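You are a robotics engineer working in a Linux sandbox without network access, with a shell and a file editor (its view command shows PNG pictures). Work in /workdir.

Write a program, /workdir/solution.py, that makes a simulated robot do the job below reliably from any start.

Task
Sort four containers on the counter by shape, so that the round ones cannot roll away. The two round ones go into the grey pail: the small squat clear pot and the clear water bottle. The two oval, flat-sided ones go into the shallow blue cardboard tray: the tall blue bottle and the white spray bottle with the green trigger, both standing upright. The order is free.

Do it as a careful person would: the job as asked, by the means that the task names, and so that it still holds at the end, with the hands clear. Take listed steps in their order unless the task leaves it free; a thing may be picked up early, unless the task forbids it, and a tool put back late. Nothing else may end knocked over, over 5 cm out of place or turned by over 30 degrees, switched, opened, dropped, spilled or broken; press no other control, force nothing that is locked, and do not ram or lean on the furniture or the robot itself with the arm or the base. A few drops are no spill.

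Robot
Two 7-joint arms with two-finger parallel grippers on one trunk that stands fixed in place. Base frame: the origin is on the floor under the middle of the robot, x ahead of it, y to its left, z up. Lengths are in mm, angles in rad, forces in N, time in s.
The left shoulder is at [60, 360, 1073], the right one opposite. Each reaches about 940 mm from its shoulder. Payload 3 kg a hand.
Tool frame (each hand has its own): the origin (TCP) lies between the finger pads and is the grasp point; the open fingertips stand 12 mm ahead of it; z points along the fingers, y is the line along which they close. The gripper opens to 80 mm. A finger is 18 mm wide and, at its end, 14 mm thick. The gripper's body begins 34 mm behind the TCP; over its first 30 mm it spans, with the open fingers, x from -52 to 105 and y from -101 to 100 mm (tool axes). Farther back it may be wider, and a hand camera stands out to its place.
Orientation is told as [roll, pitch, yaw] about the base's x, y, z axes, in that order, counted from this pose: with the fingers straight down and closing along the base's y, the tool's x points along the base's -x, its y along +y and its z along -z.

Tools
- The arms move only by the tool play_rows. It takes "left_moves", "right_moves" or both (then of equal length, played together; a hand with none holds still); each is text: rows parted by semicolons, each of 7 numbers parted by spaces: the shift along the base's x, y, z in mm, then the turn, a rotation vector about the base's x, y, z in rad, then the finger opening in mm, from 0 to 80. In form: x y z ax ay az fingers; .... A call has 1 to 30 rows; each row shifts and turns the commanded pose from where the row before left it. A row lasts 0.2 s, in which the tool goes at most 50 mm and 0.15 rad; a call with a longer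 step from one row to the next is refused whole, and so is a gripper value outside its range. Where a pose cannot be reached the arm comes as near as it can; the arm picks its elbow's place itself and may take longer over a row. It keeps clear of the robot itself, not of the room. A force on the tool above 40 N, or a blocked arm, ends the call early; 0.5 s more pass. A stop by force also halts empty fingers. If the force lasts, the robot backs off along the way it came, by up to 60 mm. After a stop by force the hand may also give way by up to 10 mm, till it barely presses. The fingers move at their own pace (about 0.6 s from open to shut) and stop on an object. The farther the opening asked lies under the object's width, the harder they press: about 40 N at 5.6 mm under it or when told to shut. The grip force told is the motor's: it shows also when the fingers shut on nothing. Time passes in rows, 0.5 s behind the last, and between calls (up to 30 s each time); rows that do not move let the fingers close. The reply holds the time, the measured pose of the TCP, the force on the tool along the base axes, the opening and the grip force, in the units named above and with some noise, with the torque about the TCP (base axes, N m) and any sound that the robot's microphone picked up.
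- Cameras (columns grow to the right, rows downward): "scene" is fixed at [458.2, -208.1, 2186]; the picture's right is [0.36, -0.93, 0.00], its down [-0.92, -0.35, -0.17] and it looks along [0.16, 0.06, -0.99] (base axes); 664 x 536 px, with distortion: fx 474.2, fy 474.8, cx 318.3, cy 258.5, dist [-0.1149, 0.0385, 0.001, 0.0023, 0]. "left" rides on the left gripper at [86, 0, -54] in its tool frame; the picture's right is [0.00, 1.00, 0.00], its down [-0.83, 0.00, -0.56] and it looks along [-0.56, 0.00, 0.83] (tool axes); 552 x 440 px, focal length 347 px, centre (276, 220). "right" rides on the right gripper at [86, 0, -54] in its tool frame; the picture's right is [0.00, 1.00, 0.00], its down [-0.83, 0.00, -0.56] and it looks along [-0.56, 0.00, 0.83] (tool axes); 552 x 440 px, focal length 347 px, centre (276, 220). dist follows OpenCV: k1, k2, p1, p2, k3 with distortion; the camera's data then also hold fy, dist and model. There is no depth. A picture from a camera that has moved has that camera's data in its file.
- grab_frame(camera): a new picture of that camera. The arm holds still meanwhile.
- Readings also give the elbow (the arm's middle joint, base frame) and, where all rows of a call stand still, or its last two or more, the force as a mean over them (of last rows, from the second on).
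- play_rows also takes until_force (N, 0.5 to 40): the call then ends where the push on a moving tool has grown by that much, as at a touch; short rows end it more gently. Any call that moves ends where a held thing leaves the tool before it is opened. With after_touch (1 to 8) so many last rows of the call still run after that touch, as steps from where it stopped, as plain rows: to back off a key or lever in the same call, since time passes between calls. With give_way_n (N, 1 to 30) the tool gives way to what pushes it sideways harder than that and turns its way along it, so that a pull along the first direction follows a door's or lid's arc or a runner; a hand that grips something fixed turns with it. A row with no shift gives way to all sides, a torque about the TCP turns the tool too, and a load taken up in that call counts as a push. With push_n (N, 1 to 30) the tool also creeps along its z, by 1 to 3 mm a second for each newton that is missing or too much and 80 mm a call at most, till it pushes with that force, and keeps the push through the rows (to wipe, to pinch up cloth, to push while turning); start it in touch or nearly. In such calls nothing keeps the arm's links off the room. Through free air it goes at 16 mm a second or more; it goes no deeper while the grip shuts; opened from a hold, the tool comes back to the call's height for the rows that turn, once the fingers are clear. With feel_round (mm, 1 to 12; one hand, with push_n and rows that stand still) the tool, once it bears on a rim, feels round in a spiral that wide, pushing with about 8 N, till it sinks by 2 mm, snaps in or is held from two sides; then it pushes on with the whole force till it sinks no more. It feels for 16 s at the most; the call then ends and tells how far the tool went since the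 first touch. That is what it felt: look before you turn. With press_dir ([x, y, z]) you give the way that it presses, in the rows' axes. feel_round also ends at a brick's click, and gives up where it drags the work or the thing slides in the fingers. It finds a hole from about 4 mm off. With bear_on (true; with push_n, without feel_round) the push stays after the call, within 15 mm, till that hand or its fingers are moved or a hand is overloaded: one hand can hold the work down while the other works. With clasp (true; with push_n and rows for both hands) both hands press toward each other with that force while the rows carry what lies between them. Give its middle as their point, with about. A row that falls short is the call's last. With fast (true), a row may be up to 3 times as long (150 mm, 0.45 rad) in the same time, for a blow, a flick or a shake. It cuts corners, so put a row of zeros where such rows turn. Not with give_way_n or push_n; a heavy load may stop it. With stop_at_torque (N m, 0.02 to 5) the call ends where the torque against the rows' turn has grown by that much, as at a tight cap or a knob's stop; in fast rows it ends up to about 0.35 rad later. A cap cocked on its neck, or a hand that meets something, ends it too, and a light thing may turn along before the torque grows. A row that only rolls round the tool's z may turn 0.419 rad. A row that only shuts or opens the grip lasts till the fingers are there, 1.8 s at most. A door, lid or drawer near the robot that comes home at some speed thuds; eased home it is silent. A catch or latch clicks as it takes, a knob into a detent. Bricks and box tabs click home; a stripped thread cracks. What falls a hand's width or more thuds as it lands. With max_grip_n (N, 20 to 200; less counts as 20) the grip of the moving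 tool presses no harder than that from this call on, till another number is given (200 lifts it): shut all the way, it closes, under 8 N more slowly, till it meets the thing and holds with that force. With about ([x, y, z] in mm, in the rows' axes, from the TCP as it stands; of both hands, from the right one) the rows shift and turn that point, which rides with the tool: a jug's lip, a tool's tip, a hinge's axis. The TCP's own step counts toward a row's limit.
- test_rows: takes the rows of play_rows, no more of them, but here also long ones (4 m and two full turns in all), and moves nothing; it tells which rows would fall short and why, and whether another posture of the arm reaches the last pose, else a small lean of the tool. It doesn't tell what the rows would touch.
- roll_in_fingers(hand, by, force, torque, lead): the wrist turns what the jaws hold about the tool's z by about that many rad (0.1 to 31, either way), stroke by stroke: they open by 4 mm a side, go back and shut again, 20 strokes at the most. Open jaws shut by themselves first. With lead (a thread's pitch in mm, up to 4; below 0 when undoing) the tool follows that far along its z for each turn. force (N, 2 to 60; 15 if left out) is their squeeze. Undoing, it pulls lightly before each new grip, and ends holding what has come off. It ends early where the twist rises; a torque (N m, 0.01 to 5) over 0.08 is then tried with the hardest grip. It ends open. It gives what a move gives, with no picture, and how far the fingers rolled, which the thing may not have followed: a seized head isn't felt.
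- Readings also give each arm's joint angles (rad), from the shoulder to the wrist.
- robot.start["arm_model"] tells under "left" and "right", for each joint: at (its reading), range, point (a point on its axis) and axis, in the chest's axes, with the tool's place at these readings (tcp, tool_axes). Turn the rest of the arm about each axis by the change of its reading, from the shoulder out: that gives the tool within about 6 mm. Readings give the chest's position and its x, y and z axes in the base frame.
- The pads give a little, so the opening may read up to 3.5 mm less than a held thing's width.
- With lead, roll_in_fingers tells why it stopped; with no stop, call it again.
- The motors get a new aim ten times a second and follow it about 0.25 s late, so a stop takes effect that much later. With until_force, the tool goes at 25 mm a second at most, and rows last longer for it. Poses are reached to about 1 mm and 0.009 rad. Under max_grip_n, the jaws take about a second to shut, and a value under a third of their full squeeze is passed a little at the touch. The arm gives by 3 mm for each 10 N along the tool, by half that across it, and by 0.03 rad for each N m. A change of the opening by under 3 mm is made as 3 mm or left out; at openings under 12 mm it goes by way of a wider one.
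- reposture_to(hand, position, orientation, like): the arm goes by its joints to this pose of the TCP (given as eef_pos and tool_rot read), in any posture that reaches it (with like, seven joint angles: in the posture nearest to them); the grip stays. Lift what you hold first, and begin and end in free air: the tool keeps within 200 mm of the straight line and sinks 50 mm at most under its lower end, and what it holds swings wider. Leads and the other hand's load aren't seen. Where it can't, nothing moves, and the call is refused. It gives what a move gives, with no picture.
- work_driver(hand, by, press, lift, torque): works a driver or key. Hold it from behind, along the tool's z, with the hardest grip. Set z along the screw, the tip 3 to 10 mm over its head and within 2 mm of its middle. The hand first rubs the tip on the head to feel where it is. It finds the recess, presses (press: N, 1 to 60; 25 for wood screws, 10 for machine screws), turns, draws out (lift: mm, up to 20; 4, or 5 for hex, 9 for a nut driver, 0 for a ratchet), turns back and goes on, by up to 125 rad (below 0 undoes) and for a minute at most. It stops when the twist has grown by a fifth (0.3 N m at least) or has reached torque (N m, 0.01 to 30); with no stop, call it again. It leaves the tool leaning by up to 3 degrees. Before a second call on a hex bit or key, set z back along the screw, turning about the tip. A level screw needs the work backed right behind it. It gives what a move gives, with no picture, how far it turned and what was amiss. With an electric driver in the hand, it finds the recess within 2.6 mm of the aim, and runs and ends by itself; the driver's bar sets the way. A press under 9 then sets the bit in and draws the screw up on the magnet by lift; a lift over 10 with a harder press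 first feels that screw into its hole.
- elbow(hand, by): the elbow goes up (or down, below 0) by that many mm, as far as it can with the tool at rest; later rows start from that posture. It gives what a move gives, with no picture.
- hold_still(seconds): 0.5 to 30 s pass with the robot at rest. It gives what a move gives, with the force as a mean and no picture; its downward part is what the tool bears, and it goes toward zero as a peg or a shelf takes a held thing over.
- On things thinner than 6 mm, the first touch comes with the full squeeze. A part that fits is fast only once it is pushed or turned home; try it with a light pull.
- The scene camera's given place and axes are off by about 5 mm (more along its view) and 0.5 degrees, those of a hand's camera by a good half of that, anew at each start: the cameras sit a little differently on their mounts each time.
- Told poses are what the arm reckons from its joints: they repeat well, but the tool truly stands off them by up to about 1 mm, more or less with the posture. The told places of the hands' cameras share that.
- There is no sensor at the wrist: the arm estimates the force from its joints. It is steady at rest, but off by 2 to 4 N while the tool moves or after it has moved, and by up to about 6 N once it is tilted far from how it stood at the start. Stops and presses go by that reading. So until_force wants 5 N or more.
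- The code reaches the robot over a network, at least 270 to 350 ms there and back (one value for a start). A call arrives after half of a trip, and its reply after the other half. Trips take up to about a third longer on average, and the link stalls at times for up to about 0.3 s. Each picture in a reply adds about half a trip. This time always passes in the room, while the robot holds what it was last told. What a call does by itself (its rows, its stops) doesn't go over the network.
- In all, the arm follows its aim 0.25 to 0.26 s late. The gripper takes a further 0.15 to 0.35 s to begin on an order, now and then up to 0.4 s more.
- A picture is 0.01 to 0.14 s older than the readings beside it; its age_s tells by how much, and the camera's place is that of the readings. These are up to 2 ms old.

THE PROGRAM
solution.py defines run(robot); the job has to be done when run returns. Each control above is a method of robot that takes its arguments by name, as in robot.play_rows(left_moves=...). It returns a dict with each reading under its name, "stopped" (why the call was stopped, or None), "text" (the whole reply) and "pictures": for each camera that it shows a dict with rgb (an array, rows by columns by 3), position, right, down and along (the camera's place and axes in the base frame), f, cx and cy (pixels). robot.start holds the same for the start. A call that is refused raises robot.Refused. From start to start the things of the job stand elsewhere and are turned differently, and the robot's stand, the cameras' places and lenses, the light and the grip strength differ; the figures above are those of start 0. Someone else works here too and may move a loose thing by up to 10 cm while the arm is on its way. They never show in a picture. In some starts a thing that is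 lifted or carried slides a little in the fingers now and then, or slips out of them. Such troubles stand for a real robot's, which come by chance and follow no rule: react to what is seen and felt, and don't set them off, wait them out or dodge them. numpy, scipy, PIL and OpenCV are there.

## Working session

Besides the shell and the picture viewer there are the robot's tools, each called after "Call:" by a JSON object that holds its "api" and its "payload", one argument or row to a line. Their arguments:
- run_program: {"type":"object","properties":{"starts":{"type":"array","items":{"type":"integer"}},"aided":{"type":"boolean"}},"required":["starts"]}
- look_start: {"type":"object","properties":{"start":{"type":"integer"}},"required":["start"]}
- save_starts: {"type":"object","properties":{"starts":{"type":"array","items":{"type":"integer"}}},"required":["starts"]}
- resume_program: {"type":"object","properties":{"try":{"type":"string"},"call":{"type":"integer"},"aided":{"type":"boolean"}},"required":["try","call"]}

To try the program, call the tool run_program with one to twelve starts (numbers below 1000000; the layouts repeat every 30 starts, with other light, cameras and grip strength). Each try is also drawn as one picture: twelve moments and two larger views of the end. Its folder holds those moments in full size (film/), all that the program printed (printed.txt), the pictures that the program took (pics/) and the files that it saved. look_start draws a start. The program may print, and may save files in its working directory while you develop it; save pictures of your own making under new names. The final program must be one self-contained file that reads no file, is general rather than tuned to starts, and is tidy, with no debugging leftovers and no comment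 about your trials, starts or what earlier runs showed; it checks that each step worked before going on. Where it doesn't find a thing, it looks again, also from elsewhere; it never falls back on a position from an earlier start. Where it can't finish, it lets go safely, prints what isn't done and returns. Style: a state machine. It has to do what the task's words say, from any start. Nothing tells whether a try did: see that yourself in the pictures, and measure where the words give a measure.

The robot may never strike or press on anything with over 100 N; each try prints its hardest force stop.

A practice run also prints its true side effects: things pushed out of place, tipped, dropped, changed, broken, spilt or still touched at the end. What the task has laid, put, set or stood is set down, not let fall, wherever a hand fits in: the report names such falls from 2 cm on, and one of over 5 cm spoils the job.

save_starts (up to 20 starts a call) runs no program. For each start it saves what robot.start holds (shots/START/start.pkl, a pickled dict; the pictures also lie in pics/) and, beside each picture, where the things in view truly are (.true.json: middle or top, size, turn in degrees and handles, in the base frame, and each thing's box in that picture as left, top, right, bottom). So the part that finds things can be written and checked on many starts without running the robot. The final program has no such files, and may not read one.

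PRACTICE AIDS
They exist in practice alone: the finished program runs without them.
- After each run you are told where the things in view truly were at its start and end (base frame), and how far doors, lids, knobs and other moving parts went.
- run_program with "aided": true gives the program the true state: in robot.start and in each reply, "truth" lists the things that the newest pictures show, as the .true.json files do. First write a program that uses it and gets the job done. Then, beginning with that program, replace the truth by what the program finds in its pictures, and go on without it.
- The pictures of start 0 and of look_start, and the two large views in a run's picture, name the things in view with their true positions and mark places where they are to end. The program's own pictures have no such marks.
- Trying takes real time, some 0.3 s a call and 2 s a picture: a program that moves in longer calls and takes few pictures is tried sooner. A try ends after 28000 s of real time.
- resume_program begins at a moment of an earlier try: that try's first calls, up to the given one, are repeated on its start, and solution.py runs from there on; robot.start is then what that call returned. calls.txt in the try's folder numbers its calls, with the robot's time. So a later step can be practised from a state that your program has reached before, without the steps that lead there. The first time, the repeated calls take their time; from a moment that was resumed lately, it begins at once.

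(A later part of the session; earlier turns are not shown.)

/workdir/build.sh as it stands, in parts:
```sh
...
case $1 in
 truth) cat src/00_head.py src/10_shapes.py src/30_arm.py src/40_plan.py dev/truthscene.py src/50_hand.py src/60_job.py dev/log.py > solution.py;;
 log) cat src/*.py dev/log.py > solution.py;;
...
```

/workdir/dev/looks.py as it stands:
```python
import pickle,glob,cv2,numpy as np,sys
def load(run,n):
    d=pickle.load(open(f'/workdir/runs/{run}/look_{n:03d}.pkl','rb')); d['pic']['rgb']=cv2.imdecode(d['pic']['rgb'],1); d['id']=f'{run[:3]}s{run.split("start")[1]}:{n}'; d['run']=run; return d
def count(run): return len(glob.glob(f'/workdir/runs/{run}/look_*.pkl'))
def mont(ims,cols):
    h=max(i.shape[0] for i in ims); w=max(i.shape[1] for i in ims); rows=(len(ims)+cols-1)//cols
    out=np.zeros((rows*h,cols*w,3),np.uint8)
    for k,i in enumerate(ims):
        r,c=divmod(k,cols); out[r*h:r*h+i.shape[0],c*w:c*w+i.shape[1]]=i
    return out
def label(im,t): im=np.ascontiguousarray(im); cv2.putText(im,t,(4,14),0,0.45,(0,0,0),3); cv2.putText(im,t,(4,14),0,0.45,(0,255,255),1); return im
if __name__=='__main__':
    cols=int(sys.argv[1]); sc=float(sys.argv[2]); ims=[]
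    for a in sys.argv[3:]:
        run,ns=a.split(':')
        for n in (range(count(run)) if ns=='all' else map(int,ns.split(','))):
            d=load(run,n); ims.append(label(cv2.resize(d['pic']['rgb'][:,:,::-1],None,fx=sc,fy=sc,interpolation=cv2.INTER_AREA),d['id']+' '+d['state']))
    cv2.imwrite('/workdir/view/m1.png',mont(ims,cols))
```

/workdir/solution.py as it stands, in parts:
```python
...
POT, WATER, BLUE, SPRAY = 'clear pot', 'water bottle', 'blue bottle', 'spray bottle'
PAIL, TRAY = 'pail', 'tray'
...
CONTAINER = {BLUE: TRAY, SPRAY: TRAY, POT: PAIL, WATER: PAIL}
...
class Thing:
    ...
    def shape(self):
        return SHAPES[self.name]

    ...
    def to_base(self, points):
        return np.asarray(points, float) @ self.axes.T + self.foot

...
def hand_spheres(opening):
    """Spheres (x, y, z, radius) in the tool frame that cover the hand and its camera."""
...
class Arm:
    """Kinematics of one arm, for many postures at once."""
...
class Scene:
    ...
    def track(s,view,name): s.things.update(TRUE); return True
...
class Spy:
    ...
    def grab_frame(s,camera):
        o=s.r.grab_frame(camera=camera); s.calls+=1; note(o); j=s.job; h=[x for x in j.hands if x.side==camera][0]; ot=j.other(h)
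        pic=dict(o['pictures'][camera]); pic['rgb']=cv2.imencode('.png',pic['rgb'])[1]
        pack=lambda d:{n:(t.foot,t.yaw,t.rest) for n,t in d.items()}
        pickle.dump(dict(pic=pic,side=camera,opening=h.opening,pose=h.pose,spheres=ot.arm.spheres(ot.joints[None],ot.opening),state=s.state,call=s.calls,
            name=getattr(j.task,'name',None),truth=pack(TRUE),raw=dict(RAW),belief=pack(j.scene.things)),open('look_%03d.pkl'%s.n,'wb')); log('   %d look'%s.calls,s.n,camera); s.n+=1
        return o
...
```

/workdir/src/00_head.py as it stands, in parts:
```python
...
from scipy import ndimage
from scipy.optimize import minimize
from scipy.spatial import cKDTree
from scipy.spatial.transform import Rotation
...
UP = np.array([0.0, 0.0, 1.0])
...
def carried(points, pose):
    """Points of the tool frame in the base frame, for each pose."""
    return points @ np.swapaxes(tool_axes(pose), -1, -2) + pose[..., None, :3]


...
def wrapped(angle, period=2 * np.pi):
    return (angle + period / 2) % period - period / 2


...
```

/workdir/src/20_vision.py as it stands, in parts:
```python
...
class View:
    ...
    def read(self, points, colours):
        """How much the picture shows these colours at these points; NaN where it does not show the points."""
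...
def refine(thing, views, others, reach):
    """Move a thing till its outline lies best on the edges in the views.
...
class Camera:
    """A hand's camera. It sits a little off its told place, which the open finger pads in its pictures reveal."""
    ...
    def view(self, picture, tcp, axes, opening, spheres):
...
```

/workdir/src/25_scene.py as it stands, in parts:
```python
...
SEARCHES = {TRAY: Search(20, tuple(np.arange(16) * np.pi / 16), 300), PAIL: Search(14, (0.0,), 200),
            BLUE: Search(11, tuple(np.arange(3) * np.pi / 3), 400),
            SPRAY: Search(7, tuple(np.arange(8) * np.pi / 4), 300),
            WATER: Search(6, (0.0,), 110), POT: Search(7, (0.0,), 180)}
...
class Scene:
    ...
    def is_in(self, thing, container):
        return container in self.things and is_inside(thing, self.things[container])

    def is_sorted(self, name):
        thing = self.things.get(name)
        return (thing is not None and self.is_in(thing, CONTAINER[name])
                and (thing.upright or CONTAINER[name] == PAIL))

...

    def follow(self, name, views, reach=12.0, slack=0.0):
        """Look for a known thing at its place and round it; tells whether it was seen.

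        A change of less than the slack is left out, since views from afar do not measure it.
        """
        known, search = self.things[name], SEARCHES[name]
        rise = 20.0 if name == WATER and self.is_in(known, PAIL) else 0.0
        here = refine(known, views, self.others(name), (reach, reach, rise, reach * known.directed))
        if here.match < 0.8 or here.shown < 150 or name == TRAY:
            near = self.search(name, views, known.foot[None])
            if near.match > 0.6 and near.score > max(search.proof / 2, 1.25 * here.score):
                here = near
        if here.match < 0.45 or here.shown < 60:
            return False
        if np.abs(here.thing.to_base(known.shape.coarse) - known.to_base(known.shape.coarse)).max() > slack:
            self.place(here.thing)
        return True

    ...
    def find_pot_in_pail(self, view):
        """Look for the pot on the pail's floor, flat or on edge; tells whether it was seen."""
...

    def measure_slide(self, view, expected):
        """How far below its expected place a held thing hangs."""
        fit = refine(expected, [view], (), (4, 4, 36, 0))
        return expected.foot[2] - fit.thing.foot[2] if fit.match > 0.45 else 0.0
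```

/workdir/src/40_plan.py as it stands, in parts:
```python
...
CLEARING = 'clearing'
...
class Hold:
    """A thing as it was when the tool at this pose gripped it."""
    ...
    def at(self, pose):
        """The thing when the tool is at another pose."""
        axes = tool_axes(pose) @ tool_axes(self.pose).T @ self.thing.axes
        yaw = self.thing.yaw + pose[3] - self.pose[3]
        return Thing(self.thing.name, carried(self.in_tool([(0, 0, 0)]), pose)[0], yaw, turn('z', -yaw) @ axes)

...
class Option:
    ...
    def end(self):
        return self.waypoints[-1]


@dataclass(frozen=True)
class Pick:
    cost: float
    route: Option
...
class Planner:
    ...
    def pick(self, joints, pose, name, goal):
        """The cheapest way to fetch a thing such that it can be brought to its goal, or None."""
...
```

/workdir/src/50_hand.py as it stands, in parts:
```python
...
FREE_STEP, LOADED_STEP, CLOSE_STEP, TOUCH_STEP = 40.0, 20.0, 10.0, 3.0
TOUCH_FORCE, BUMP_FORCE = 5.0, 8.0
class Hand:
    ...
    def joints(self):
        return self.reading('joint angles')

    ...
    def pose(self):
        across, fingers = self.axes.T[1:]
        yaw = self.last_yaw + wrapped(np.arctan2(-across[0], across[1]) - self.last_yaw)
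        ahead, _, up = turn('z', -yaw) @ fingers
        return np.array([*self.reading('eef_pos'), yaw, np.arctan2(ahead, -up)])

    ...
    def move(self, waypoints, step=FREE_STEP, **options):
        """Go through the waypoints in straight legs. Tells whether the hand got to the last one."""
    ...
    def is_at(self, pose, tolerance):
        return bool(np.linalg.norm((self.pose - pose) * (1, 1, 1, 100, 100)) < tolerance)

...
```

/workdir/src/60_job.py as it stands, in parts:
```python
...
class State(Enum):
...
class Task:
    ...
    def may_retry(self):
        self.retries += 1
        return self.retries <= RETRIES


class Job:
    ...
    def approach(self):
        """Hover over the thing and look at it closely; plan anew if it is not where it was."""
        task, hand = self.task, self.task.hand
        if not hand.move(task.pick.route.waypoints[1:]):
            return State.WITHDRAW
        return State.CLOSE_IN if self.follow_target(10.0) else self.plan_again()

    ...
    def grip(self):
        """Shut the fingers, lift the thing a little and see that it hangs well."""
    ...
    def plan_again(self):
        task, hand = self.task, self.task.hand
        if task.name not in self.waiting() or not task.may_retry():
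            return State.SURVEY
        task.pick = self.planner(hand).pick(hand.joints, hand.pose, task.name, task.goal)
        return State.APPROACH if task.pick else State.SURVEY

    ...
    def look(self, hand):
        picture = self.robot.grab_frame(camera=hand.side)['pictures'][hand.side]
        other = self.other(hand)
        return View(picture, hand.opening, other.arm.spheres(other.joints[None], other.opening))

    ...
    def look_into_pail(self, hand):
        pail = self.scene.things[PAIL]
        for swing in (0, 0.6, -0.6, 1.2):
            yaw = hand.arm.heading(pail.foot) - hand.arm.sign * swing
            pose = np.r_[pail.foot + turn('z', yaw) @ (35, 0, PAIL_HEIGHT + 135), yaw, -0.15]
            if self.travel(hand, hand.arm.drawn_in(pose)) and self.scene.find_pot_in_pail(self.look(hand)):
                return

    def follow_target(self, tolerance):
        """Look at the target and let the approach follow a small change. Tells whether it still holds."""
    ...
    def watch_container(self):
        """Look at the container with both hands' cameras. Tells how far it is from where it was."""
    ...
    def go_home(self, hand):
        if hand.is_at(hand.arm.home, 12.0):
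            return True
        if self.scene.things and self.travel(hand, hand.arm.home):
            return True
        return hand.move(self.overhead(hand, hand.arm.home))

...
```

```bash
cd /workdir; cat src/50_hand.py src/60_job.py; cat dev/log.py
```

```text
# ---------------------------------------------------------------- hands

FREE_STEP, LOADED_STEP, CLOSE_STEP, TOUCH_STEP = 40.0, 20.0, 10.0, 3.0
TOUCH_FORCE, BUMP_FORCE = 5.0, 8.0


class Hand:
    """One arm of the robot with its gripper."""

    def __init__(self, robot, side):
        self.robot, self.side, self.arm = robot, side, Arm(side, robot.start)
        self.readings, self.last_yaw, self.asked_opening = robot.start, 0.0, OPEN

    def reading(self, name):
        return np.array(self.readings[f'{self.side}_{name}'])

    @property
    def joints(self):
        return self.reading('joint angles')

    @property
    def opening(self):
        return float(self.reading('opening'))

    @property
    def axes(self):
        return Rotation.from_euler('xyz', self.reading('tool_rot')).as_matrix() @ FINGERS_DOWN

    @property
    def pose(self):
        across, fingers = self.axes.T[1:]
        yaw = self.last_yaw + wrapped(np.arctan2(-across[0], across[1]) - self.last_yaw)
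        ahead, _, up = turn('z', -yaw) @ fingers
        return np.array([*self.reading('eef_pos'), yaw, np.arctan2(ahead, -up)])

    def play(self, rows, **options):
        text = ';'.join(' '.join(f'{value:.4f}' for value in (*row, self.asked_opening)) for row in rows)
        self.readings = self.robot.play_rows(**{f'{self.side}_moves': text}, **options)

    def move(self, waypoints, step=FREE_STEP, **options):
        """Go through the waypoints in straight legs. Tells whether the hand got to the last one."""
        poses = sampled(chained(self.pose, *waypoints), step, min(step / 300, 0.11))[0]
        for part in np.array_split(poses, (len(poses) + 29) // 30):
            places = np.vstack([self.reading('eef_pos'), part[:, :3]])
            axes = np.concatenate([self.axes[None], tool_axes(part)])
            turns = Rotation.from_matrix(axes[1:] @ np.swapaxes(axes[:-1], 1, 2)).as_rotvec()
            self.play(np.c_[np.diff(places, axis=0), turns], **options)
            stopped = self.readings['stopped']
            self.last_yaw = part[len(part) // 2 if stopped else -1, 3]
            if stopped:
                return False
        return self.is_at(poses[-1], 12.0)

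    def is_at(self, pose, tolerance):
        return bool(np.linalg.norm((self.pose - pose) * (1, 1, 1, 100, 100)) < tolerance)

    def grip(self, opening, **options):
        self.asked_opening = opening
        self.play([np.zeros(6)], **options)

    def holds(self, name):
        return self.asked_opening == 0 and -7 < self.opening - GRIPS[name].width < 5


# ---------------------------------------------------------------- the job

TRIES, RETRIES = 5, 4
# Places to look from, for the left hand: the first ones are used at once, the others when a thing is missing.
FIRST_VIEWPOINTS = np.array([(560, 110, 1390, 0.0, -0.05)])
OTHER_VIEWPOINTS = np.array([(680, 330, 1370, -1.3, 0.0), (700, 60, 1350, 0.0, -0.3),
                             (430, 150, 1380, -0.2, -0.3), (450, 400, 1380, 0.4, 0.0)])


class State(Enum):
    SURVEY = auto()
    CHOOSE = auto()
    APPROACH = auto()
    CLOSE_IN = auto()
    GRIP = auto()
    CARRY = auto()
    SET_DOWN = auto()
    PUT_BACK = auto()
    RELEASE = auto()
    VERIFY = auto()
    WITHDRAW = auto()
    FINISH = auto()


@dataclass
class Task:
    """One try at bringing a thing to its goal."""
    name: str
    goal: str
    hand: Hand
    pick: Pick
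    hold: Hold = None
    origin: np.ndarray = None
    descent: Option = None
    retries: int = 0

    def may_retry(self):
        self.retries += 1
        return self.retries <= RETRIES


class Job:
    def __init__(self, robot):
        self.robot = robot
        self.hands = [Hand(robot, 'left'), Hand(robot, 'right')]
        self.scene = Scene()
        self.tries = Counter()
        self.clearings = []
        self.task = None

    def run(self):
        state = State.SURVEY
        try:
            while state is not State.FINISH:
                state = getattr(self, state.name.lower())()
        except self.robot.Refused as refusal:
            print(f'Stopping, a move was refused: {refusal}')
            self.let_go_safely()
        self.report()

    # ------------------------------------------------------------ states

    def survey(self):
        """Find everything anew, looking from further places as long as something is missing."""
        if not all([self.go_home(hand) for hand in self.hands]):
            return State.FINISH
        views = [self.look(hand) for hand in self.hands]
        if not self.scene.things:
            views += self.look_from(FIRST_VIEWPOINTS)
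        missing = self.scene.take_stock(views)
        for viewpoint in OTHER_VIEWPOINTS:
            if not missing:
                break
            views += self.look_from([viewpoint])
            missing = self.scene.take_stock(views)
        if POT in missing and PAIL not in missing:
            self.look_into_pail(self.hands[0])
            self.go_home(self.hands[0])
        return State.CHOOSE

    def choose(self):
        """Take the easiest thing next. The pot goes in before the water bottle, which would bar its way."""
        waiting = [name for name in self.waiting() if self.tries[name] < TRIES]
        ready = [name for name in waiting if name != WATER or POT not in waiting]
        self.task = (self.cheapest([name for name in ready if CONTAINER[name] == TRAY])
                     or self.cheapest([name for name in ready if CONTAINER[name] == PAIL])
                     or self.cheapest([name for name in waiting if not self.tries[name, CLEARING]], CLEARING)
                     or self.cheapest([name for name in waiting if name not in ready]))
        if self.task is None:
            return State.FINISH
        self.tries[self.task.name if self.task.goal != CLEARING else (self.task.name, CLEARING)] += 1
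        return State.APPROACH

    def approach(self):
        """Hover over the thing and look at it closely; plan anew if it is not where it was."""
        task, hand = self.task, self.task.hand
        if not hand.move(task.pick.route.waypoints[1:]):
            return State.WITHDRAW
        return State.CLOSE_IN if self.follow_target(10.0) else self.plan_again()

    def close_in(self):
        """Bring the open fingers round the thing in two steps, with a look after each."""
        task, hand = self.task, self.task.hand
        for step, tolerance in ((1, 6.0), (2, 5.0)):
            arrived = hand.move([task.pick.approach.waypoints[step]], CLOSE_STEP, until_force=BUMP_FORCE)
            if not arrived or not self.follow_target(tolerance):
                hand.move(task.pick.approach.waypoints[step - 1::-1], CLOSE_STEP)
                self.scene.track(self.look(hand), task.name)
                return self.plan_again()
        if not hand.is_at(task.pick.approach.end, 2.5):
            hand.move([task.pick.approach.end], CLOSE_STEP, until_force=BUMP_FORCE)
        return State.GRIP

    def grip(self):
        """Shut the fingers, lift the thing a little and see that it hangs well."""
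        task, hand = self.task, self.task.hand
        hand.grip(0, max_grip_n=GRIPS[task.name].force)
        if not hand.holds(task.name):
            return State.WITHDRAW
        task.origin, task.hold = hand.pose, hold_after(self.scene.things[task.name], hand.pose)
        hand.move([shifted(task.origin, CARRY_HEIGHT * UP)], CLOSE_STEP)
        if not hand.holds(task.name):
            return State.WITHDRAW
        return State.PUT_BACK if self.check_hold() > 12 and self.tries[task.name] < TRIES - 1 else State.CARRY

    def carry(self):
        """Take the thing over its goal leg by leg, watching the hold and, in the end, the container."""
        task, hand = self.task, self.task.hand
        delivery = self.planner(hand).delivery(hand.joints, hand.pose, task.hold, task.goal)
        if delivery is None:
            return State.PUT_BACK
        route, task.descent = delivery
        for waypoint in route.waypoints[1:]:
            if hand.is_at(waypoint, 2.5):
                continue
            arrived = hand.move([waypoint], LOADED_STEP)
            if not hand.holds(task.name):
                return State.WITHDRAW
            if not arrived:
                return State.CARRY if task.may_retry() else State.PUT_BACK
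            if self.check_hold() > 5:
                return State.CARRY
        if task.goal != CLEARING and self.watch_container() > 8:
            return State.CARRY if task.may_retry() else State.PUT_BACK
        return State.SET_DOWN

    def set_down(self):
        """Lower the thing by touch; it is let go only if it comes to rest at the height of its place."""
        task, hand = self.task, self.task.hand
        above, place = task.descent.waypoints
        if task.name == POT and task.goal == PAIL:
            hand.move([place], CLOSE_STEP, until_force=BUMP_FORCE)
            height, allowed = hand.pose[2] - place[2], 12.0
        else:
            height, allowed = self.touch_down(place), 32.0 if task.goal == PAIL else 15.0
            if task.goal == PAIL and height > allowed:
                height = self.topple_pot(place)
                allowed = PAIL_HEIGHT / 2 if task.retries else allowed
        if not hand.holds(task.name):
            return State.WITHDRAW
        if -15 < height < allowed:
            return State.RELEASE
        hand.move([above], CLOSE_STEP)
        if not task.may_retry():
            return State.PUT_BACK
        self.check_hold()
        self.watch_container()
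        return State.CARRY

    def put_back(self):
        """Set the thing down where it was taken from."""
        task, hand = self.task, self.task.hand
        place = shifted(task.origin, (task.hold.thing.foot[2] - task.hold.at(task.origin).foot[2]) * UP)
        over = shifted(place, CARRY_HEIGHT * UP)
        if np.linalg.norm(hand.pose[:2] - over[:2]) > 10:
            route = self.planner(hand).route(hand.joints, hand.pose, over, task.hold)
            hand.move(route.waypoints[1:] if route else self.overhead(hand, over), LOADED_STEP)
        self.touch_down(place)
        task.goal = None
        return State.RELEASE

    def release(self):
        task, hand = self.task, self.task.hand
        thing = task.hold.at(hand.pose)
        self.scene.things[task.name] = self.scene.resting(Thing(task.name, thing.foot, thing.yaw))
        if task.goal is not None and not is_inside(task.hold.thing, self.scene.things[CONTAINER[task.name]]):
            self.clearings.append(np.r_[task.origin[:2], COUNTER])
        hand.grip(GRIPS[task.name].release)
        hand.move(hand.arm.backing_off(hand.pose), CLOSE_STEP * 2)
        return State.VERIFY

    def verify(self):
        """See where the thing has come to rest."""
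        task, hand = self.task, self.task.hand
        hand.grip(OPEN)
        if task.name == POT and task.goal == PAIL:
            self.look_into_pail(hand)
        else:
            self.scene.track(self.look(hand), task.name)
        return State.SURVEY

    def withdraw(self):
        """After a miss or a slip: open the empty hand and take it clear."""
        hand = self.task.hand
        hand.grip(OPEN)
        hand.move(hand.arm.backing_off(hand.pose), CLOSE_STEP * 2)
        return State.SURVEY

    # ------------------------------------------------------------ deciding

    def waiting(self):
        return [name for name, container in CONTAINER.items()
                if {name, container} <= set(self.scene.things) and not self.scene.is_sorted(name)]

    def planner(self, hand):
        feet = [thing.foot for name, thing in self.scene.things.items() if name != getattr(self.task, 'name', None)]
        free = [spot for spot in self.clearings if np.linalg.norm(feet - spot, axis=1).min() > 130]
        return Planner(hand.arm, dict(self.scene.things), np.reshape(free, (-1, 3)))

    def cheapest(self, names, goal=None):
        """The cheapest task among these things; the far hand is considered where the near one has it hard."""
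        tasks = []
        for name in names:
            for hand in self.hands if CONTAINER[name] == PAIL else self.hands[::-1]:
                pick = self.planner(hand).pick(hand.joints, hand.pose, name, goal or CONTAINER[name])
                if pick:
                    tasks.append(Task(name, goal or CONTAINER[name], hand, pick))
                    if pick.cost < 100:
                        break
        return min(tasks, key=lambda task: task.pick.cost, default=None)

    def plan_again(self):
        task, hand = self.task, self.task.hand
        if task.name not in self.waiting() or not task.may_retry():
            return State.SURVEY
        task.pick = self.planner(hand).pick(hand.joints, hand.pose, task.name, task.goal)
        return State.APPROACH if task.pick else State.SURVEY

    # ------------------------------------------------------------ looking

    def look(self, hand):
        picture = self.robot.grab_frame(camera=hand.side)['pictures'][hand.side]
        other = self.other(hand)
        return View(picture, hand.opening, other.arm.spheres(other.joints[None], other.opening))

    def look_from(self, viewpoints):
        views = []
        for hand in self.hands:
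            for viewpoint in viewpoints:
                if hand.move([hand.arm.drawn_in(viewpoint * (1, hand.arm.sign, 1, hand.arm.sign, 1))]):
                    views.append(self.look(hand))
            hand.move([hand.arm.home])
        return views

    def look_into_pail(self, hand):
        pail = self.scene.things[PAIL]
        for swing in (0, 0.6, -0.6, 1.2):
            yaw = hand.arm.heading(pail.foot) - hand.arm.sign * swing
            pose = np.r_[pail.foot + turn('z', yaw) @ (35, 0, PAIL_HEIGHT + 135), yaw, -0.15]
            if self.travel(hand, hand.arm.drawn_in(pose)) and self.scene.find_pot_in_pail(self.look(hand)):
                return

    def follow_target(self, tolerance):
        """Look at the target and let the approach follow a small change. Tells whether it still holds."""
        task, hand = self.task, self.task.hand
        before = self.scene.things[task.name]
        if not self.scene.track(self.look(hand), task.name):
            return False
        now = self.scene.things[task.name]
        shift = now.to_base((0, 0, now.shape.height)) - before.to_base((0, 0, now.shape.height))
        turned = abs(wrapped(now.yaw - before.yaw)) * (task.name == SPRAY)
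        if np.linalg.norm(shift) > tolerance or turned > 0.2:
            return False
        waypoints = shifted(task.pick.approach.waypoints, shift)
        task.pick = replace(task.pick, approach=replace(task.pick.approach, waypoints=waypoints))
        return True

    def check_hold(self):
        """See how far the held thing has slid down in the fingers since the last check."""
        task, hand = self.task, self.task.hand
        expected = task.hold.at(hand.pose)
        slide = self.scene.measure_slide(self.look(hand), expected)
        task.hold = Hold(replace(task.hold.thing, foot=task.hold.thing.foot - slide * UP), task.hold.pose)
        return slide

    def watch_container(self):
        """Look at the container with both hands' cameras. Tells how far it is from where it was."""
        task, other = self.task, self.other(self.task.hand)
        before = self.scene.things[task.goal]
        post = other.arm.home.copy()
        post[1] = other.arm.sign * np.clip(other.arm.sign * before.foot[1] + 480, 150, 400)
        dx, dy = before.foot[:2] - post[:2]
        other.move([np.r_[post[:3], np.arctan2(dy, dx), 0.3]])
        views = [self.look(hand) for hand in self.hands]
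        other.move([other.arm.home])
        self.scene.things[task.name] = task.hold.at(task.hand.pose)
        self.scene.watch(views, task.goal)
        return np.linalg.norm(self.scene.things[task.goal].foot - before.foot)

    # ------------------------------------------------------------ moving

    def other(self, hand):
        return self.hands[1 - self.hands.index(hand)]

    def overhead(self, hand, pose):
        """Waypoints to a pose that pass above everything."""
        top = max(hand.pose[2], pose[2], 1340.0)
        return [hand.arm.drawn_in(shifted(end, (top - end[2]) * UP)) for end in (hand.pose, pose)] + [pose]

    def travel(self, hand, pose):
        route = self.planner(hand).route(hand.joints, hand.pose, pose)
        return route is not None and hand.move(route.waypoints[1:])

    def go_home(self, hand):
        if hand.is_at(hand.arm.home, 12.0):
            return True
        if self.scene.things and self.travel(hand, hand.arm.home):
            return True
        return hand.move(self.overhead(hand, hand.arm.home))

    def touch_down(self, place):
        """Lower the held thing till it bears on something. Tells how far above the place that is."""
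        hand = self.task.hand
        for _ in range(3):
            start = hand.pose[2]
            if start < place[2] + 30 or hand.move([shifted(place, 25 * UP)], CLOSE_STEP, until_force=TOUCH_FORCE):
                hand.move([shifted(place, -20 * UP)], TOUCH_STEP, until_force=TOUCH_FORCE)
            if hand.pose[2] < place[2] + 6 or hand.pose[2] > start - 3 or not hand.holds(self.task.name):
                break
        return hand.pose[2] - place[2]

    def topple_pot(self, place):
        """The bottle has come down on a pot that stands on edge: draw it over that edge and lower it again."""
        hand = self.task.hand
        inward = self.scene.things[PAIL].foot - self.task.hold.at(place).foot
        inward = unit(inward * (1, 1, 0) + (0.01, 0, 0))
        for angle in (0, 0.8, -0.8):
            start = hand.pose
            hand.move([shifted(start, 25 * turn('z', angle) @ inward), shifted(start, 5 * UP)], TOUCH_STEP * 2)
            height = self.touch_down(place)
            if height < 32 or not hand.holds(self.task.name):
                break
        return height

    def let_go_safely(self):
        for hand in self.hands:
            if hand.asked_opening == 0:
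                hand.move([shifted(hand.pose, -300 * UP)], CLOSE_STEP, until_force=TOUCH_FORCE)
                hand.grip(OPEN)
            hand.move([hand.arm.drawn_in(shifted(hand.pose, 100 * UP))], CLOSE_STEP * 2)

    def report(self):
        undone = [name for name in CONTAINER if not self.scene.is_sorted(name)]
        for name in undone:
            unseen = [thing for thing in (name, CONTAINER[name]) if thing not in self.scene.things]
            reason = f'the {unseen[0]} was not found' if unseen else 'it could not be brought there'
            print(f'Not done: the {name} is not in its place in the {CONTAINER[name]}; {reason}.')
        if not undone:
            print('Done: the pot and the water bottle are in the pail, the two oval bottles stand in the tray.')


def run(robot):
    Job(robot).run()

# ---- dev: logging
import pickle, time
NAMES={'spray bottle':SPRAY,'fabric softener':BLUE,'water bottle':WATER,'touch-up pot':POT,'paint pail':PAIL,'pail grey':PAIL,'painting set box':TRAY}
TRUE={}; RAW={}; LOG=open('log.txt','w'); EVENTS=[]
def log(*a): print(*a,file=LOG,flush=True)
def note(o):
    for t in o.get('truth',[]):
        n=NAMES.get(t['name'])
        if n is None or (n==TRAY and 'centre' in t): continue
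        p=np.array(t.get('centre',t.get('top')),float); yaw=np.radians(t['yaw']); tilt=t.get('tilt',0)
        foot=np.array([p[0],p[1],t['foot_top_z'][0] if 'foot_top_z' in t else COUNTER])
        if n==SPRAY: yaw=wrapped(yaw+np.pi); foot[:2]-=3*np.array([np.cos(yaw),np.sin(yaw)])
        if n==TRAY: yaw=wrapped(yaw,np.pi)
        if n==PAIL: foot[2]=COUNTER
        if n==POT and tilt>45: foot[2]=p[2]
        new=Thing(n,foot,yaw,turn('y',np.radians(tilt)) if tilt>12 else np.eye(3)); old=TRUE.get(n)
        if old is not None and (np.linalg.norm(old.foot-new.foot)>3 or old.upright!=new.upright): log('      truth',n,np.round(old.foot),'->',np.round(new.foot),'yaw',round(np.degrees(yaw)),'tilt',tilt)
        TRUE[n]=new; RAW[n]=t
class Spy:
    def __init__(s,r): s.r=r; s.start=r.start; s.Refused=r.Refused; note(r.start); s.n=0; s.calls=0; s.job=None; s.state=''; s.t=0
    def play_rows(s,**k):
        o=s.r.play_rows(**k); s.calls+=1; h='left' if 'left_moves' in k else 'right'; s.t=o['t']
        log('   %d t%.0f'%(s.calls,o['t']),h,o[h+'_eef_pos'],'F',o[h+'_force'],'o',o[h+'_opening'],o[h+'_finger_force'],(o['stopped'] or '')[:90],o.get('heard') or '')
        if o['stopped'] and 'as much as was asked' not in o['stopped']: EVENTS.append('t%.0f %s %s'%(o['t'],s.state,o['stopped'][25:70]))
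        note(o); return o
    def grab_frame(s,camera):
        o=s.r.grab_frame(camera=camera); s.calls+=1; note(o); j=s.job; h=[x for x in j.hands if x.side==camera][0]; ot=j.other(h)
        pic=dict(o['pictures'][camera]); pic['rgb']=cv2.imencode('.png',pic['rgb'])[1]
        pack=lambda d:{n:(t.foot,t.yaw,t.rest) for n,t in d.items()}
        pickle.dump(dict(pic=pic,side=camera,opening=h.opening,pose=h.pose,spheres=ot.arm.spheres(ot.joints[None],ot.opening),state=s.state,call=s.calls,
            name=getattr(j.task,'name',None),truth=pack(TRUE),raw=dict(RAW),belief=pack(j.scene.things)),open('look_%03d.pkl'%s.n,'wb')); log('   %d look'%s.calls,s.n,camera); s.n+=1
        return o
def errors(j):
    out=''
    for n,t in j.scene.things.items():
        if n in TRUE: out+=' %s %.0f'%(n[:2],np.linalg.norm((t.foot-TRUE[n].foot)[:2]))+('/%.0f'%np.degrees(wrapped(t.yaw-TRUE[n].yaw,2*np.pi if n==SPRAY else np.pi)) if n in (SPRAY,BLUE,TRAY) else '')
        else: out+=' %s %s%s'%(n[:2],np.round(t.foot),'' if t.upright else ' lying')
    return out
def run(robot):
    spy=Spy(robot); job=spy.job=Job(spy); trace=[]
    for st in State:
        def wrap(f,nm):
            def g():
                spy.state=nm; t=time.process_time(); log(nm,getattr(job.task,'name',''),getattr(job.task,'goal','')); r=f()
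                log('  ->',r.name,'cpu %.1f'%(time.process_time()-t),errors(job))
                if nm=='choose' and job.task: trace.append(' | '+job.task.name[:2]+job.task.hand.side[0].upper()+'%.0f '%job.task.pick.cost); log('  grasp',np.round(job.task.pick.approach.end,2))
                elif nm!='survey': trace.append({'approach':'a','close_in':'c','grip':'g','carry':'y','set_down':'d','put_back':'P','release':'r','verify':'v','withdraw':'W'}.get(nm,''))
                return r
            return g
        if st is not State.FINISH: setattr(job,st.name.lower(),wrap(getattr(job,st.name.lower()),st.name.lower()))
    job.run()
    print(''.join(trace),EVENTS)
    if POT in RAW and WATER in RAW and PAIL in TRUE: print({n[:2]:(np.round(np.array(RAW[n]['centre'])-TRUE[PAIL].foot).tolist(),RAW[n]['tilt']) for n in (POT,WATER)})
```

```bash
cd /workdir; cat dev/vis.py; cat dev/t_replay.py; cat dev/t_show.py; cat dev/mock.py | head -80; ls runs | tail -30
```

```text
import sys; sys.path.insert(0,'/workdir/dev')
from looks import *
import time,os
for f in ('00_head','10_shapes','20_vision','25_scene','30_arm'):
    if os.path.exists(f'/workdir/src/{f}.py'): exec(compile(open(f'/workdir/src/{f}.py').read(),f,'exec'))
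RUNS=sorted((r.split('/')[-1] for r in glob.glob('/workdir/runs/01[67]_start*')),key=lambda r:int(r.split('start')[1]))
CAMS={}
def view_of(d,cam=None):
    own=hand_spheres(d['opening']); m,r=d['spheres']; cam=cam or CAMS.setdefault((d['id'].split(':')[0],d['side']),Camera())
    v=cam.view(d['pic'],d['pose'][:3],tool_axes(d['pose']),d['opening'],(np.vstack([carried(own[:,:3],d['pose']),m.reshape(-1,3)]),np.r_[own[:,3]+2,r+8])); v.rgb=d['pic']['rgb']; v.id=d['id']; return v
def turns(t): return t.name in (BLUE,SPRAY,TRAY) or not t.upright
@functools.lru_cache
def first_pail(run):
    for n in range(count(run)):
        t=pickle.load(open(f'/workdir/runs/{run}/look_{n:03d}.pkl','rb'))['truth']
        if PAIL in t: return t[PAIL]
def truth_of(d): return {n:Thing(n,*t) for n,t in {PAIL:first_pail(d['run']),**d['truth']}.items() if t}
def evim(v):
    c=v.colours/np.array([1.4,1.4,1.4,3.4,5,1.5])[:,None,None]; im=np.zeros(c.shape[1:]+(3,))
    for k,col in enumerate([(255,60,0),(0,255,0),(0,110,230),(120,0,120),(90,90,90),(165,165,165)]): im+=c[k][...,None]*col
    im[~v.free]=im[~v.free]*0.4+(0,0,70)
    return np.clip(im,0,255).astype(np.uint8)
def draw(v,things,others=None,colour=None,im=None,sc=1):
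    im=np.ascontiguousarray(cv2.resize(v.rgb[:,:,::-1],None,fx=sc,fy=sc)) if im is None else im
    for t in things:
        o=Outline(t,v,3.0,[x for x in (others or things) if x.name!=t.name])
        if not len(o.points): continue
        r=o.profiles(np.arange(-3,3.1,0.5),(4,)).max(axis=0)
        q=(o.points-v.position)@v.axes.T
        for p,z,e in zip(q[:,:2]/q[:,2:]*v.focal+v.centre,q[:,2],r):
            if z>10 and np.abs(p).max()<2000: cv2.circle(im,tuple(int(x) for x in (p+0.5)*sc),1,colour or ((255,255,0) if np.isnan(e) else (0,255,0) if e>0.5 else (0,0,255)),-1)
    return label(im,v.id)
if __name__=='__main__':
    ims=[]
    for a in sys.argv[3:]:
        run,ns=a.split(':')
        for n in map(int,ns.split(',')):
            d=load(run,n); t=time.time(); v=view_of(d); dt=time.time()-t
            for im in ((d['pic']['rgb'][:,:,::-1],evim(v)) if os.environ.get('EV') else [draw(v,list(truth_of(d).values()))]): ims.append(label(cv2.resize(im,None,fx=float(sys.argv[2]),fy=float(sys.argv[2]),interpolation=cv2.INTER_AREA),d['id']))
    print(dt); cv2.imwrite('/workdir/view/m1.png',mont(ims,int(sys.argv[1])))
exec(open('/workdir/dev/vis.py').read().split('if __name__')[0])
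np.set_printoptions(precision=0,suppress=True,linewidth=200)
def err(S,T,n):
    if n not in S.things: return '--'
    t=S.things[n]; return f"{np.linalg.norm((t.foot-T[n].foot)[:2]):.0f}"+(f"/{np.degrees(wrapped(t.yaw-T[n].yaw,np.pi*(1+(n==SPRAY)))):.0f}" if n==SPRAY else '')
for run in RUNS[int(sys.argv[1])::2]:
    S=Scene(); out=run[9:]+':'; n=0; N=count(run); hold=None; prev=None; t0=time.time()
    while n<N:
        d=load(run,n); st=d['state']; nm=d['name']; T=truth_of(d); v=view_of(d); n+=1
        if st=='survey':
            V=[v]
            while n<N and load(run,n)['state']=='survey': d=load(run,n); V.append(view_of(d)); n+=1; T=truth_of(d)
            m=S.take_stock(V); bad=[f'{k[:2]}={err(S,T,k)}' for k in SEARCHES if k in S.things and np.linalg.norm((S.things[k].foot-T[k].foot)[:2])>12]
            out+=f" |S{sorted(x[:2] for x in m) or ''}{bad or ''}"
            for k in m: S.things[k]=T[k]
        elif st in('approach','close_in'):
            ok=S.follow(nm,[v],12 if st=='approach' else 4); out+=(f' {nm[:2]}' if st=='approach' else '')+' '+(err(S,T,nm) if ok else 'LOST')
            if not ok: S.things[nm]=T[nm]
            hold=(S.things[nm],T[nm],d['pose']); side=d['side']; slid=0
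        elif st in('grip','carry','set_down') and d['side']==side and d['opening']<75:
            t,tt,p=hold; R=tool_axes(d['pose'])@tool_axes(p).T
            at=lambda x:replace(x,foot=d['pose'][:3]+R@(x.foot-p[:3]),yaw=x.yaw+d['pose'][3]-p[3])
            e=at(t)
            if nm==SPRAY: sk=wrapped(d['pose'][3]-e.yaw,np.pi); e=replace(e,yaw=e.yaw+sk,foot=d['pose'][:3]+turn('z',sk)@(e.foot-d['pose'][:3]))
            slid+=S.measure_slide(v,replace(e,foot=e.foot-slid*UP)); true=at(tt).foot[2]-T[nm].foot[2]
            if st=='grip' or abs(slid-true)>3: out+=f' s{slid:.0f}({true:.0f})'
            S.things[nm]=replace(e,foot=e.foot-slid*UP); prev=v
        elif st=='carry':
            ok=S.follow(CONTAINER[nm],[v,prev]); out+=' w'+(err(S,T,CONTAINER[nm]) if ok else 'LOST')
        elif st=='verify':
            S.things[nm]=S.resting(Thing(nm,T[nm].foot+(3,-3,0),T[nm].yaw))
            ok=S.find_pot_in_pail(v) if nm==POT and is_inside(T[POT],T[PAIL]) else S.follow(nm,[v])
            out+=' v'+(err(S,T,nm) if ok else 'LOST')+('' if S.things[nm].upright==T[nm].upright else 'REST')+('' if T[nm].upright else 'e')
    print(out,f'{time.time()-t0:.0f}s',flush=True)
exec(open('/workdir/dev/vis.py').read().split('if __name__')[0])
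np.set_printoptions(precision=0,suppress=True,linewidth=200); ims=[]
for a in sys.argv[1:]:
    st,k,sel=a.split(':'); run=[r for r in RUNS if r.endswith('start'+st)][0]; name=[n for n in SHAPES if n[:2]==k][0]
    D=[load(run,int(n)) for n in sel.split(',')]; V=[view_of(d) for d in D]; T=truth_of(D[-1]); S=Scene(); S.things=dict(T)
    fits=S.search(name,V,TILES,10); print(a,'true',T[name].foot,[(f.thing.foot[:2].round().tolist(),round(float(f.match),2),round(f.score)) for f in fits[:5]])
    for v in V:
        im=draw(v,[T[name]],list(T.values()))
        for f,c in zip([f for f in fits if np.linalg.norm(f.thing.foot-T[name].foot)>20],[(255,0,255),(0,255,255),(255,0,0)]): draw(v,[f.thing],list(T.values()),c,im)
        ims.append(cv2.resize(im,None,fx=.9,fy=.9))
cv2.imwrite('/workdir/view/m1.png',mont(ims,4))
"""kinematic mock robot for smoke tests of the truth build: python3 dev/mock.py start [seed]"""
import sys,os,runpy,numpy as np
sys.path.insert(0,'/workdir/dev'); from truth import truth,start
from scipy.spatial.transform import Rotation
os.makedirs('/tmp/mock',exist_ok=True); os.chdir('/tmp/mock')
G=runpy.run_path('/workdir/solution.py'); globals().update({k:v for k,v in G.items() if not k.startswith('__')})
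exec(open('/workdir/dev/world.py').read())
PAILS[6]=(715,190)
INV={SPRAY:'spray bottle',BLUE:'fabric softener',WATER:'water bottle',POT:'touch-up pot',PAIL:'paint pail',TRAY:'painting set box'}
class Mock:
    class Refused(Exception): pass
    def __init__(s,i,rng=None):
        s.r=dict(start(i)); s.w=world(i); s.arms={h:Arm(h,s.r) for h in('left','right')}; s.held={}; s.rng=rng
        if rng is not None: s.shuffle()
        s.r['truth']=s.truth(); s.start=dict(s.r)
    def shuffle(s):
        n=s.rng.choice([POT,WATER,BLUE,SPRAY]); R={POT:33,WATER:32,BLUE:56,SPRAY:56,PAIL:82}
        while True:
            a=s.rng.uniform(0,7); f=s.w[n].foot+s.rng.uniform(50,100)*np.array([np.cos(a),np.sin(a),0])
            if all(np.linalg.norm(f-s.w[m].foot)>R[n]+R[m]+15 for m in R if m!=n) and abs(s.w[TRAY].to_own(f)[1])>110+R[n]+10 and s.w[TRAY].foot[0]-170+R[n]<f[0]<1000: break
        print('moved',n,np.round(s.w[n].foot),np.round(f)); s.w[n]=replace(s.w[n],foot=f)
    def truth(s):
        out=[]
        for n,t in s.w.items():
            if n==TRAY: out.append(dict(name=INV[n],top=list(t.foot),yaw=np.degrees(t.yaw))); continue
            p=t.foot+(3*t.axes[:,0] if n==SPRAY else 0)
            out.append(dict(name=INV[n],centre=list(p),yaw=np.degrees(t.yaw+np.pi*(n==SPRAY)),tilt=0,foot_top_z=[t.foot[2],0]))
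        return out
    def ground(s,t): return COUNTER+(4 if is_inside(t,s.w[PAIL]) else 37 if is_inside(t,s.w[TRAY]) else 0)
    def play_rows(s,left_moves=None,right_moves=None,until_force=None,max_grip_n=None):
        h='left' if left_moves else 'right'; rows=np.array([r.split() for r in (left_moves or right_moves).split(';')],float); r=s.r=dict(s.r); r['stopped']=None
        if len(rows)>30 or np.linalg.norm(rows[:,:3],axis=1).max()>50 or np.linalg.norm(rows[:,3:6],axis=1).max()>0.15: raise s.Refused('rows')
        p=np.array(r[h+'_eef_pos']); R=Rotation.from_euler('xyz',r[h+'_tool_rot']); q=np.array(r[h+'_joint angles'])
        for row in rows:
            p=p+row[:3]; R=Rotation.from_rotvec(row[3:6])*R; A=R.as_matrix()@FINGERS_DOWN
            yaw=np.arctan2(-A[0,1],A[1,1]); z=turn('z',-yaw)@A[:,2]; pose=np.array([*p,yaw,np.arctan2(z[0],-z[2])])
            c,room=s.arms[h].follow(q,np.array([[pose,pose]])); q=c[0,-1]
            if room[0]<0: print('   OUT OF REACH',h,np.round(pose,2),room)
            if row[6]>0:
                if h in s.held: t=s.w[s.held.pop(h).thing.name]; s.w[t.name]=replace(t,foot=np.r_[t.foot[:2],s.ground(t)])
                r[h+'_opening']=row[6]
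            elif h not in s.held:
                r[h+'_opening']=0
                for n in CONTAINER:
                    if np.linalg.norm(s.w[n].to_base((0,0,GRIPS[n].heights[0]))-p)<32: s.held[h]=hold_after(s.w[n],pose); r[h+'_opening']=GRIPS[n].width
            if h in s.held:
                t=s.held[h].at(pose); s.w[t.name]=t
                if until_force and t.foot[2]<s.ground(t): r['stopped']='as much as was asked'; break
        r.update({h+'_eef_pos':np.round(p,1).tolist(),h+'_tool_rot':R.as_euler('xyz').tolist(),h+'_joint angles':q.tolist(),'truth':s.truth(),'t':r['t']+0.2*len(rows)+0.8})
        return r
    def grab_frame(s,camera): return dict(pictures={camera:dict(rgb=np.zeros((2,2,3),np.uint8))},truth=s.truth())
for a in sys.argv[1:]:
    i,*seed=map(int,a.split(':')); print('==',a,flush=True); TRUE.clear(); G['run'](Mock(i,np.random.default_rng(seed[0]) if seed else None))
006_start8
006_start9
007_start4
007_start7
007_start8
007_start9
008_start4
009_start4
010_start4
011_start4
012_start2
013_start4
014_start4
015_start10
015_start2
015_start4
015_start6
016_start10
016_start2
016_start4
016_start6
017_start11
017_start12
017_start13
017_start14
017_start15
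017_start16
017_start17
017_start18
017_start19
```

```bash
cd /workdir; cp -r src src_v2; python3 - <<'E'
import re
p='src/50_hand.py'; s=open(p).read()
s=s.replace('''    """One arm of the robot with its gripper."""''','''    """One arm of the robot with its gripper and camera."""''')
s=s.replace('''        self.robot, self.side, self.arm = robot, side, Arm(side, robot.start)
''','''        self.robot, self.side, self.arm, self.camera = robot, side, Arm(side, robot.start), Camera()
''')
s=s.replace('''    def holds(self, name):''','''    def look(self, other):
        """A new view from this hand's camera, without what this hand and the other arm cover."""
        self.readings = self.robot.grab_frame(camera=self.side)
        own = hand_spheres(self.opening)
        middles, radii = other.arm.spheres(other.joints[None], other.opening)
        spheres = np.vstack([carried(own[:, :3], self.pose), middles[0]]), np.r_[own[:, 3] + 2, radii + 8]
        return self.camera.view(self.readings['pictures'][self.side], self.pose[:3], self.axes, self.opening, spheres)

    def holds(self, name):''')
open(p,'w').write(s)

p='src/00_head.py'; s=open(p).read()
s=s.replace('from scipy.optimize import minimize\n','')
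open(p,'w').write(s)

p='src/60_job.py'; s=open(p).read()
s=s.replace('''        if POT in missing and PAIL not in missing:
            self.look_into_pail(self.hands[0])
            self.go_home(self.hands[0])
        return State.CHOOSE
''','''        if POT in missing and PAIL not in missing:
            if self.look_into_pail(self.hands[0]):
                missing.remove(POT)
            self.go_home(self.hands[0])
        self.missing = missing
        return State.CHOOSE
''')
s=s.replace('''        self.clearings = []
        self.task = None
''','''        self.clearings = []
        self.missing = set(SEARCHES)
        self.task = None
''')
old=s[s.index('        return State.CLOSE_IN if self.follow_target(10.0)'):s.index('    def grip(self):')]
new='''        change = self.follow_target(reach=12.0)
        if change is None:
            return State.SURVEY
        return State.CLOSE_IN if change < 10 else self.plan_again()

    def close_in(self):
        """Bring the open fingers round the thing in two steps, with a look after each."""
        task, hand = self.task, self.task.hand
        for step, how in ((1, dict(reach=5.0)), (2, dict(reach=5.0, slack=20.0))):
            arrived = hand.move([task.pick.approach.waypoints[step]], CLOSE_STEP, until_force=BUMP_FORCE)
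            if not arrived or (self.follow_target(**how) or 0.0) > 7:
                hand.move(task.pick.approach.waypoints[step - 1::-1], CLOSE_STEP)
                return self.plan_again() if self.scene.follow(task.name, [self.look(hand)]) else State.SURVEY
        if not hand.is_at(task.pick.approach.end, 2.5):
            hand.move([task.pick.approach.end], CLOSE_STEP, until_force=BUMP_FORCE)
        return State.GRIP

'''
s=s.replace(old,new)
s=s.replace('''            if self.check_hold() > 5:
                return State.CARRY
        if task.goal != CLEARING and self.watch_container() > 8:
''','''            if self.check_hold():
                return State.CARRY if task.may_retry() else State.PUT_BACK
        if task.goal != CLEARING and not self.follow_container():
''')
s=s.replace('''        above, place = task.descent.waypoints
        if task.name''','''        above, place = task.descent.waypoints
        if not hand.is_at(above, 2.5):
            hand.move([above], CLOSE_STEP)
        if task.name''')
s=s.replace('''        self.check_hold()
        self.watch_container()
''','''        self.check_hold()
        if task.goal != CLEARING:
            self.follow_container()
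''')
s=s.replace('''            self.scene.track(self.look(hand), task.name)
        return State.SURVEY
''','''            self.scene.follow(task.name, [self.look(hand)], rise=20.0 * (task.goal == PAIL))
        return State.SURVEY
''')
s=s.replace('''                if {name, container} <= set(self.scene.things) and not self.scene.is_sorted(name)]''','''                if not self.missing & {name, container} and not self.scene.is_sorted(name)]''')
old=s[s.index('        picture = self.robot.grab_frame'):s.index('    def look_from')]
s=s.replace(old,'        return hand.look(self.other(hand))\n\n')
s=s.replace('''    def look_into_pail(self, hand):
''','''    def look_into_pail(self, hand):
        """Look for the pot from above the pail; tells whether it was seen."""
''')
s=s.replace('''self.scene.find_pot_in_pail(self.look(hand)):
                return
''','''self.scene.find_pot_in_pail(self.look(hand)):
                return True
        return False
''')
old=s[s.index('    def follow_target'):s.index('    # ------------------------------------------------------------ moving')]
new='''    def follow_target(self, **how):
        """Look at the target and let the approach follow it. Tells how far it has moved, or None if unseen."""
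        task, hand = self.task, self.task.hand
        before = self.scene.things[task.name]
        if not self.scene.follow(task.name, [self.look(hand)], **how):
            return None
        now = self.scene.things[task.name]
        shift = now.to_base((0, 0, now.shape.height)) - before.to_base((0, 0, now.shape.height))
        task.pick = replace(task.pick, approach=task.pick.approach.shifted(shift))
        return max(np.linalg.norm(shift), 45 * abs(wrapped(now.yaw - before.yaw)) * (task.name == SPRAY))

    def follow_container(self):
        """Look at the container with both hands and let the descent follow it. Tells whether the plan still holds."""
        task, other = self.task, self.other(self.task.hand)
        before = self.scene.things[task.goal]
        post = other.arm.home.copy()
        post[1] = other.arm.sign * np.clip(other.arm.sign * before.foot[1] + 480, 150, 400)
        dx, dy = before.foot[:2] - post[:2]
        other.move([np.r_[post[:3], np.arctan2(dy, dx), 0.3]])
        views = [self.look(hand) for hand in self.hands]
        other.move([other.arm.home])
        self.scene.things[task.name] = task.hold.at(task.hand.pose)
        seen = self.scene.follow(task.goal, views)
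        shift = self.scene.things[task.goal].foot - before.foot
        task.descent = task.descent.shifted(shift)
        return seen and np.linalg.norm(shift) < 12

    def check_hold(self):
        """See how far a held bottle has slid down in the fingers since the last check."""
        task, hand = self.task, self.task.hand
        slide = 0.0 if task.name == POT else measure_slide(self.look(hand), task.hold.at(hand.pose))
        task.hold = Hold(replace(task.hold.thing, foot=task.hold.thing.foot - slide * UP), task.hold.pose)
        return slide

'''
s=s.replace(old,new)
old=s[s.index('        undone = [name for name in CONTAINER'):s.index('        if not undone:')]
new='''        undone = [name for name in CONTAINER if name in self.missing or not self.scene.is_sorted(name)]
        for name in undone:
            unseen = [thing for thing in (name, CONTAINER[name]) if thing in self.missing]
            reason = f'the {unseen[0]} was not found' if unseen else 'it could not be brought there'
            print(f'Not done: the {name} is not in its place in the {CONTAINER[name]}; {reason}.')
'''
s=s.replace(old,new)
open(p,'w').write(s)

p='src/40_plan.py'; s=open(p).read()
s=s.replace('''        return self.waypoints[-1]

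''','''        return self.waypoints[-1]

    def shifted(self, by):
        return replace(self, waypoints=shifted(self.waypoints, by))

''',1)
open(p,'w').write(s)

p='src/25_scene.py'; s=open(p).read()
s=s.replace("def follow(self, name, views, reach=12.0, slack=0.0):","def follow(self, name, views, reach=12.0, rise=0.0, slack=0.0):")
s=s.replace("""        rise = 20.0 if name == WATER and self.is_in(known, PAIL) else 0.0
""","")
old=s[s.index('\n    def measure_slide'):]
s=s.replace(old,'''

def measure_slide(view, expected):
    """How far below its expected place a held thing hangs; zero if that is too little to tell."""
    fit = refine(expected, [view], (), (4, 4, 36, 0))
    slide = expected.foot[2] - fit.thing.foot[2]
    return slide if fit.match > 0.45 and abs(slide) > 9 else 0.0


''')
open(p,'w').write(s)
E
tail -c 200 src/20_vision.py | cat -A | tail -3; printf '\n\n' >> src/20_vision.py; ./build.sh log; wc solution.py
```

```text
            view.position += axes @ np.median(self.errors, axis=0)$
        view.hide(*spheres)$
        return view$
 1436  7602 69512 solution.py
```

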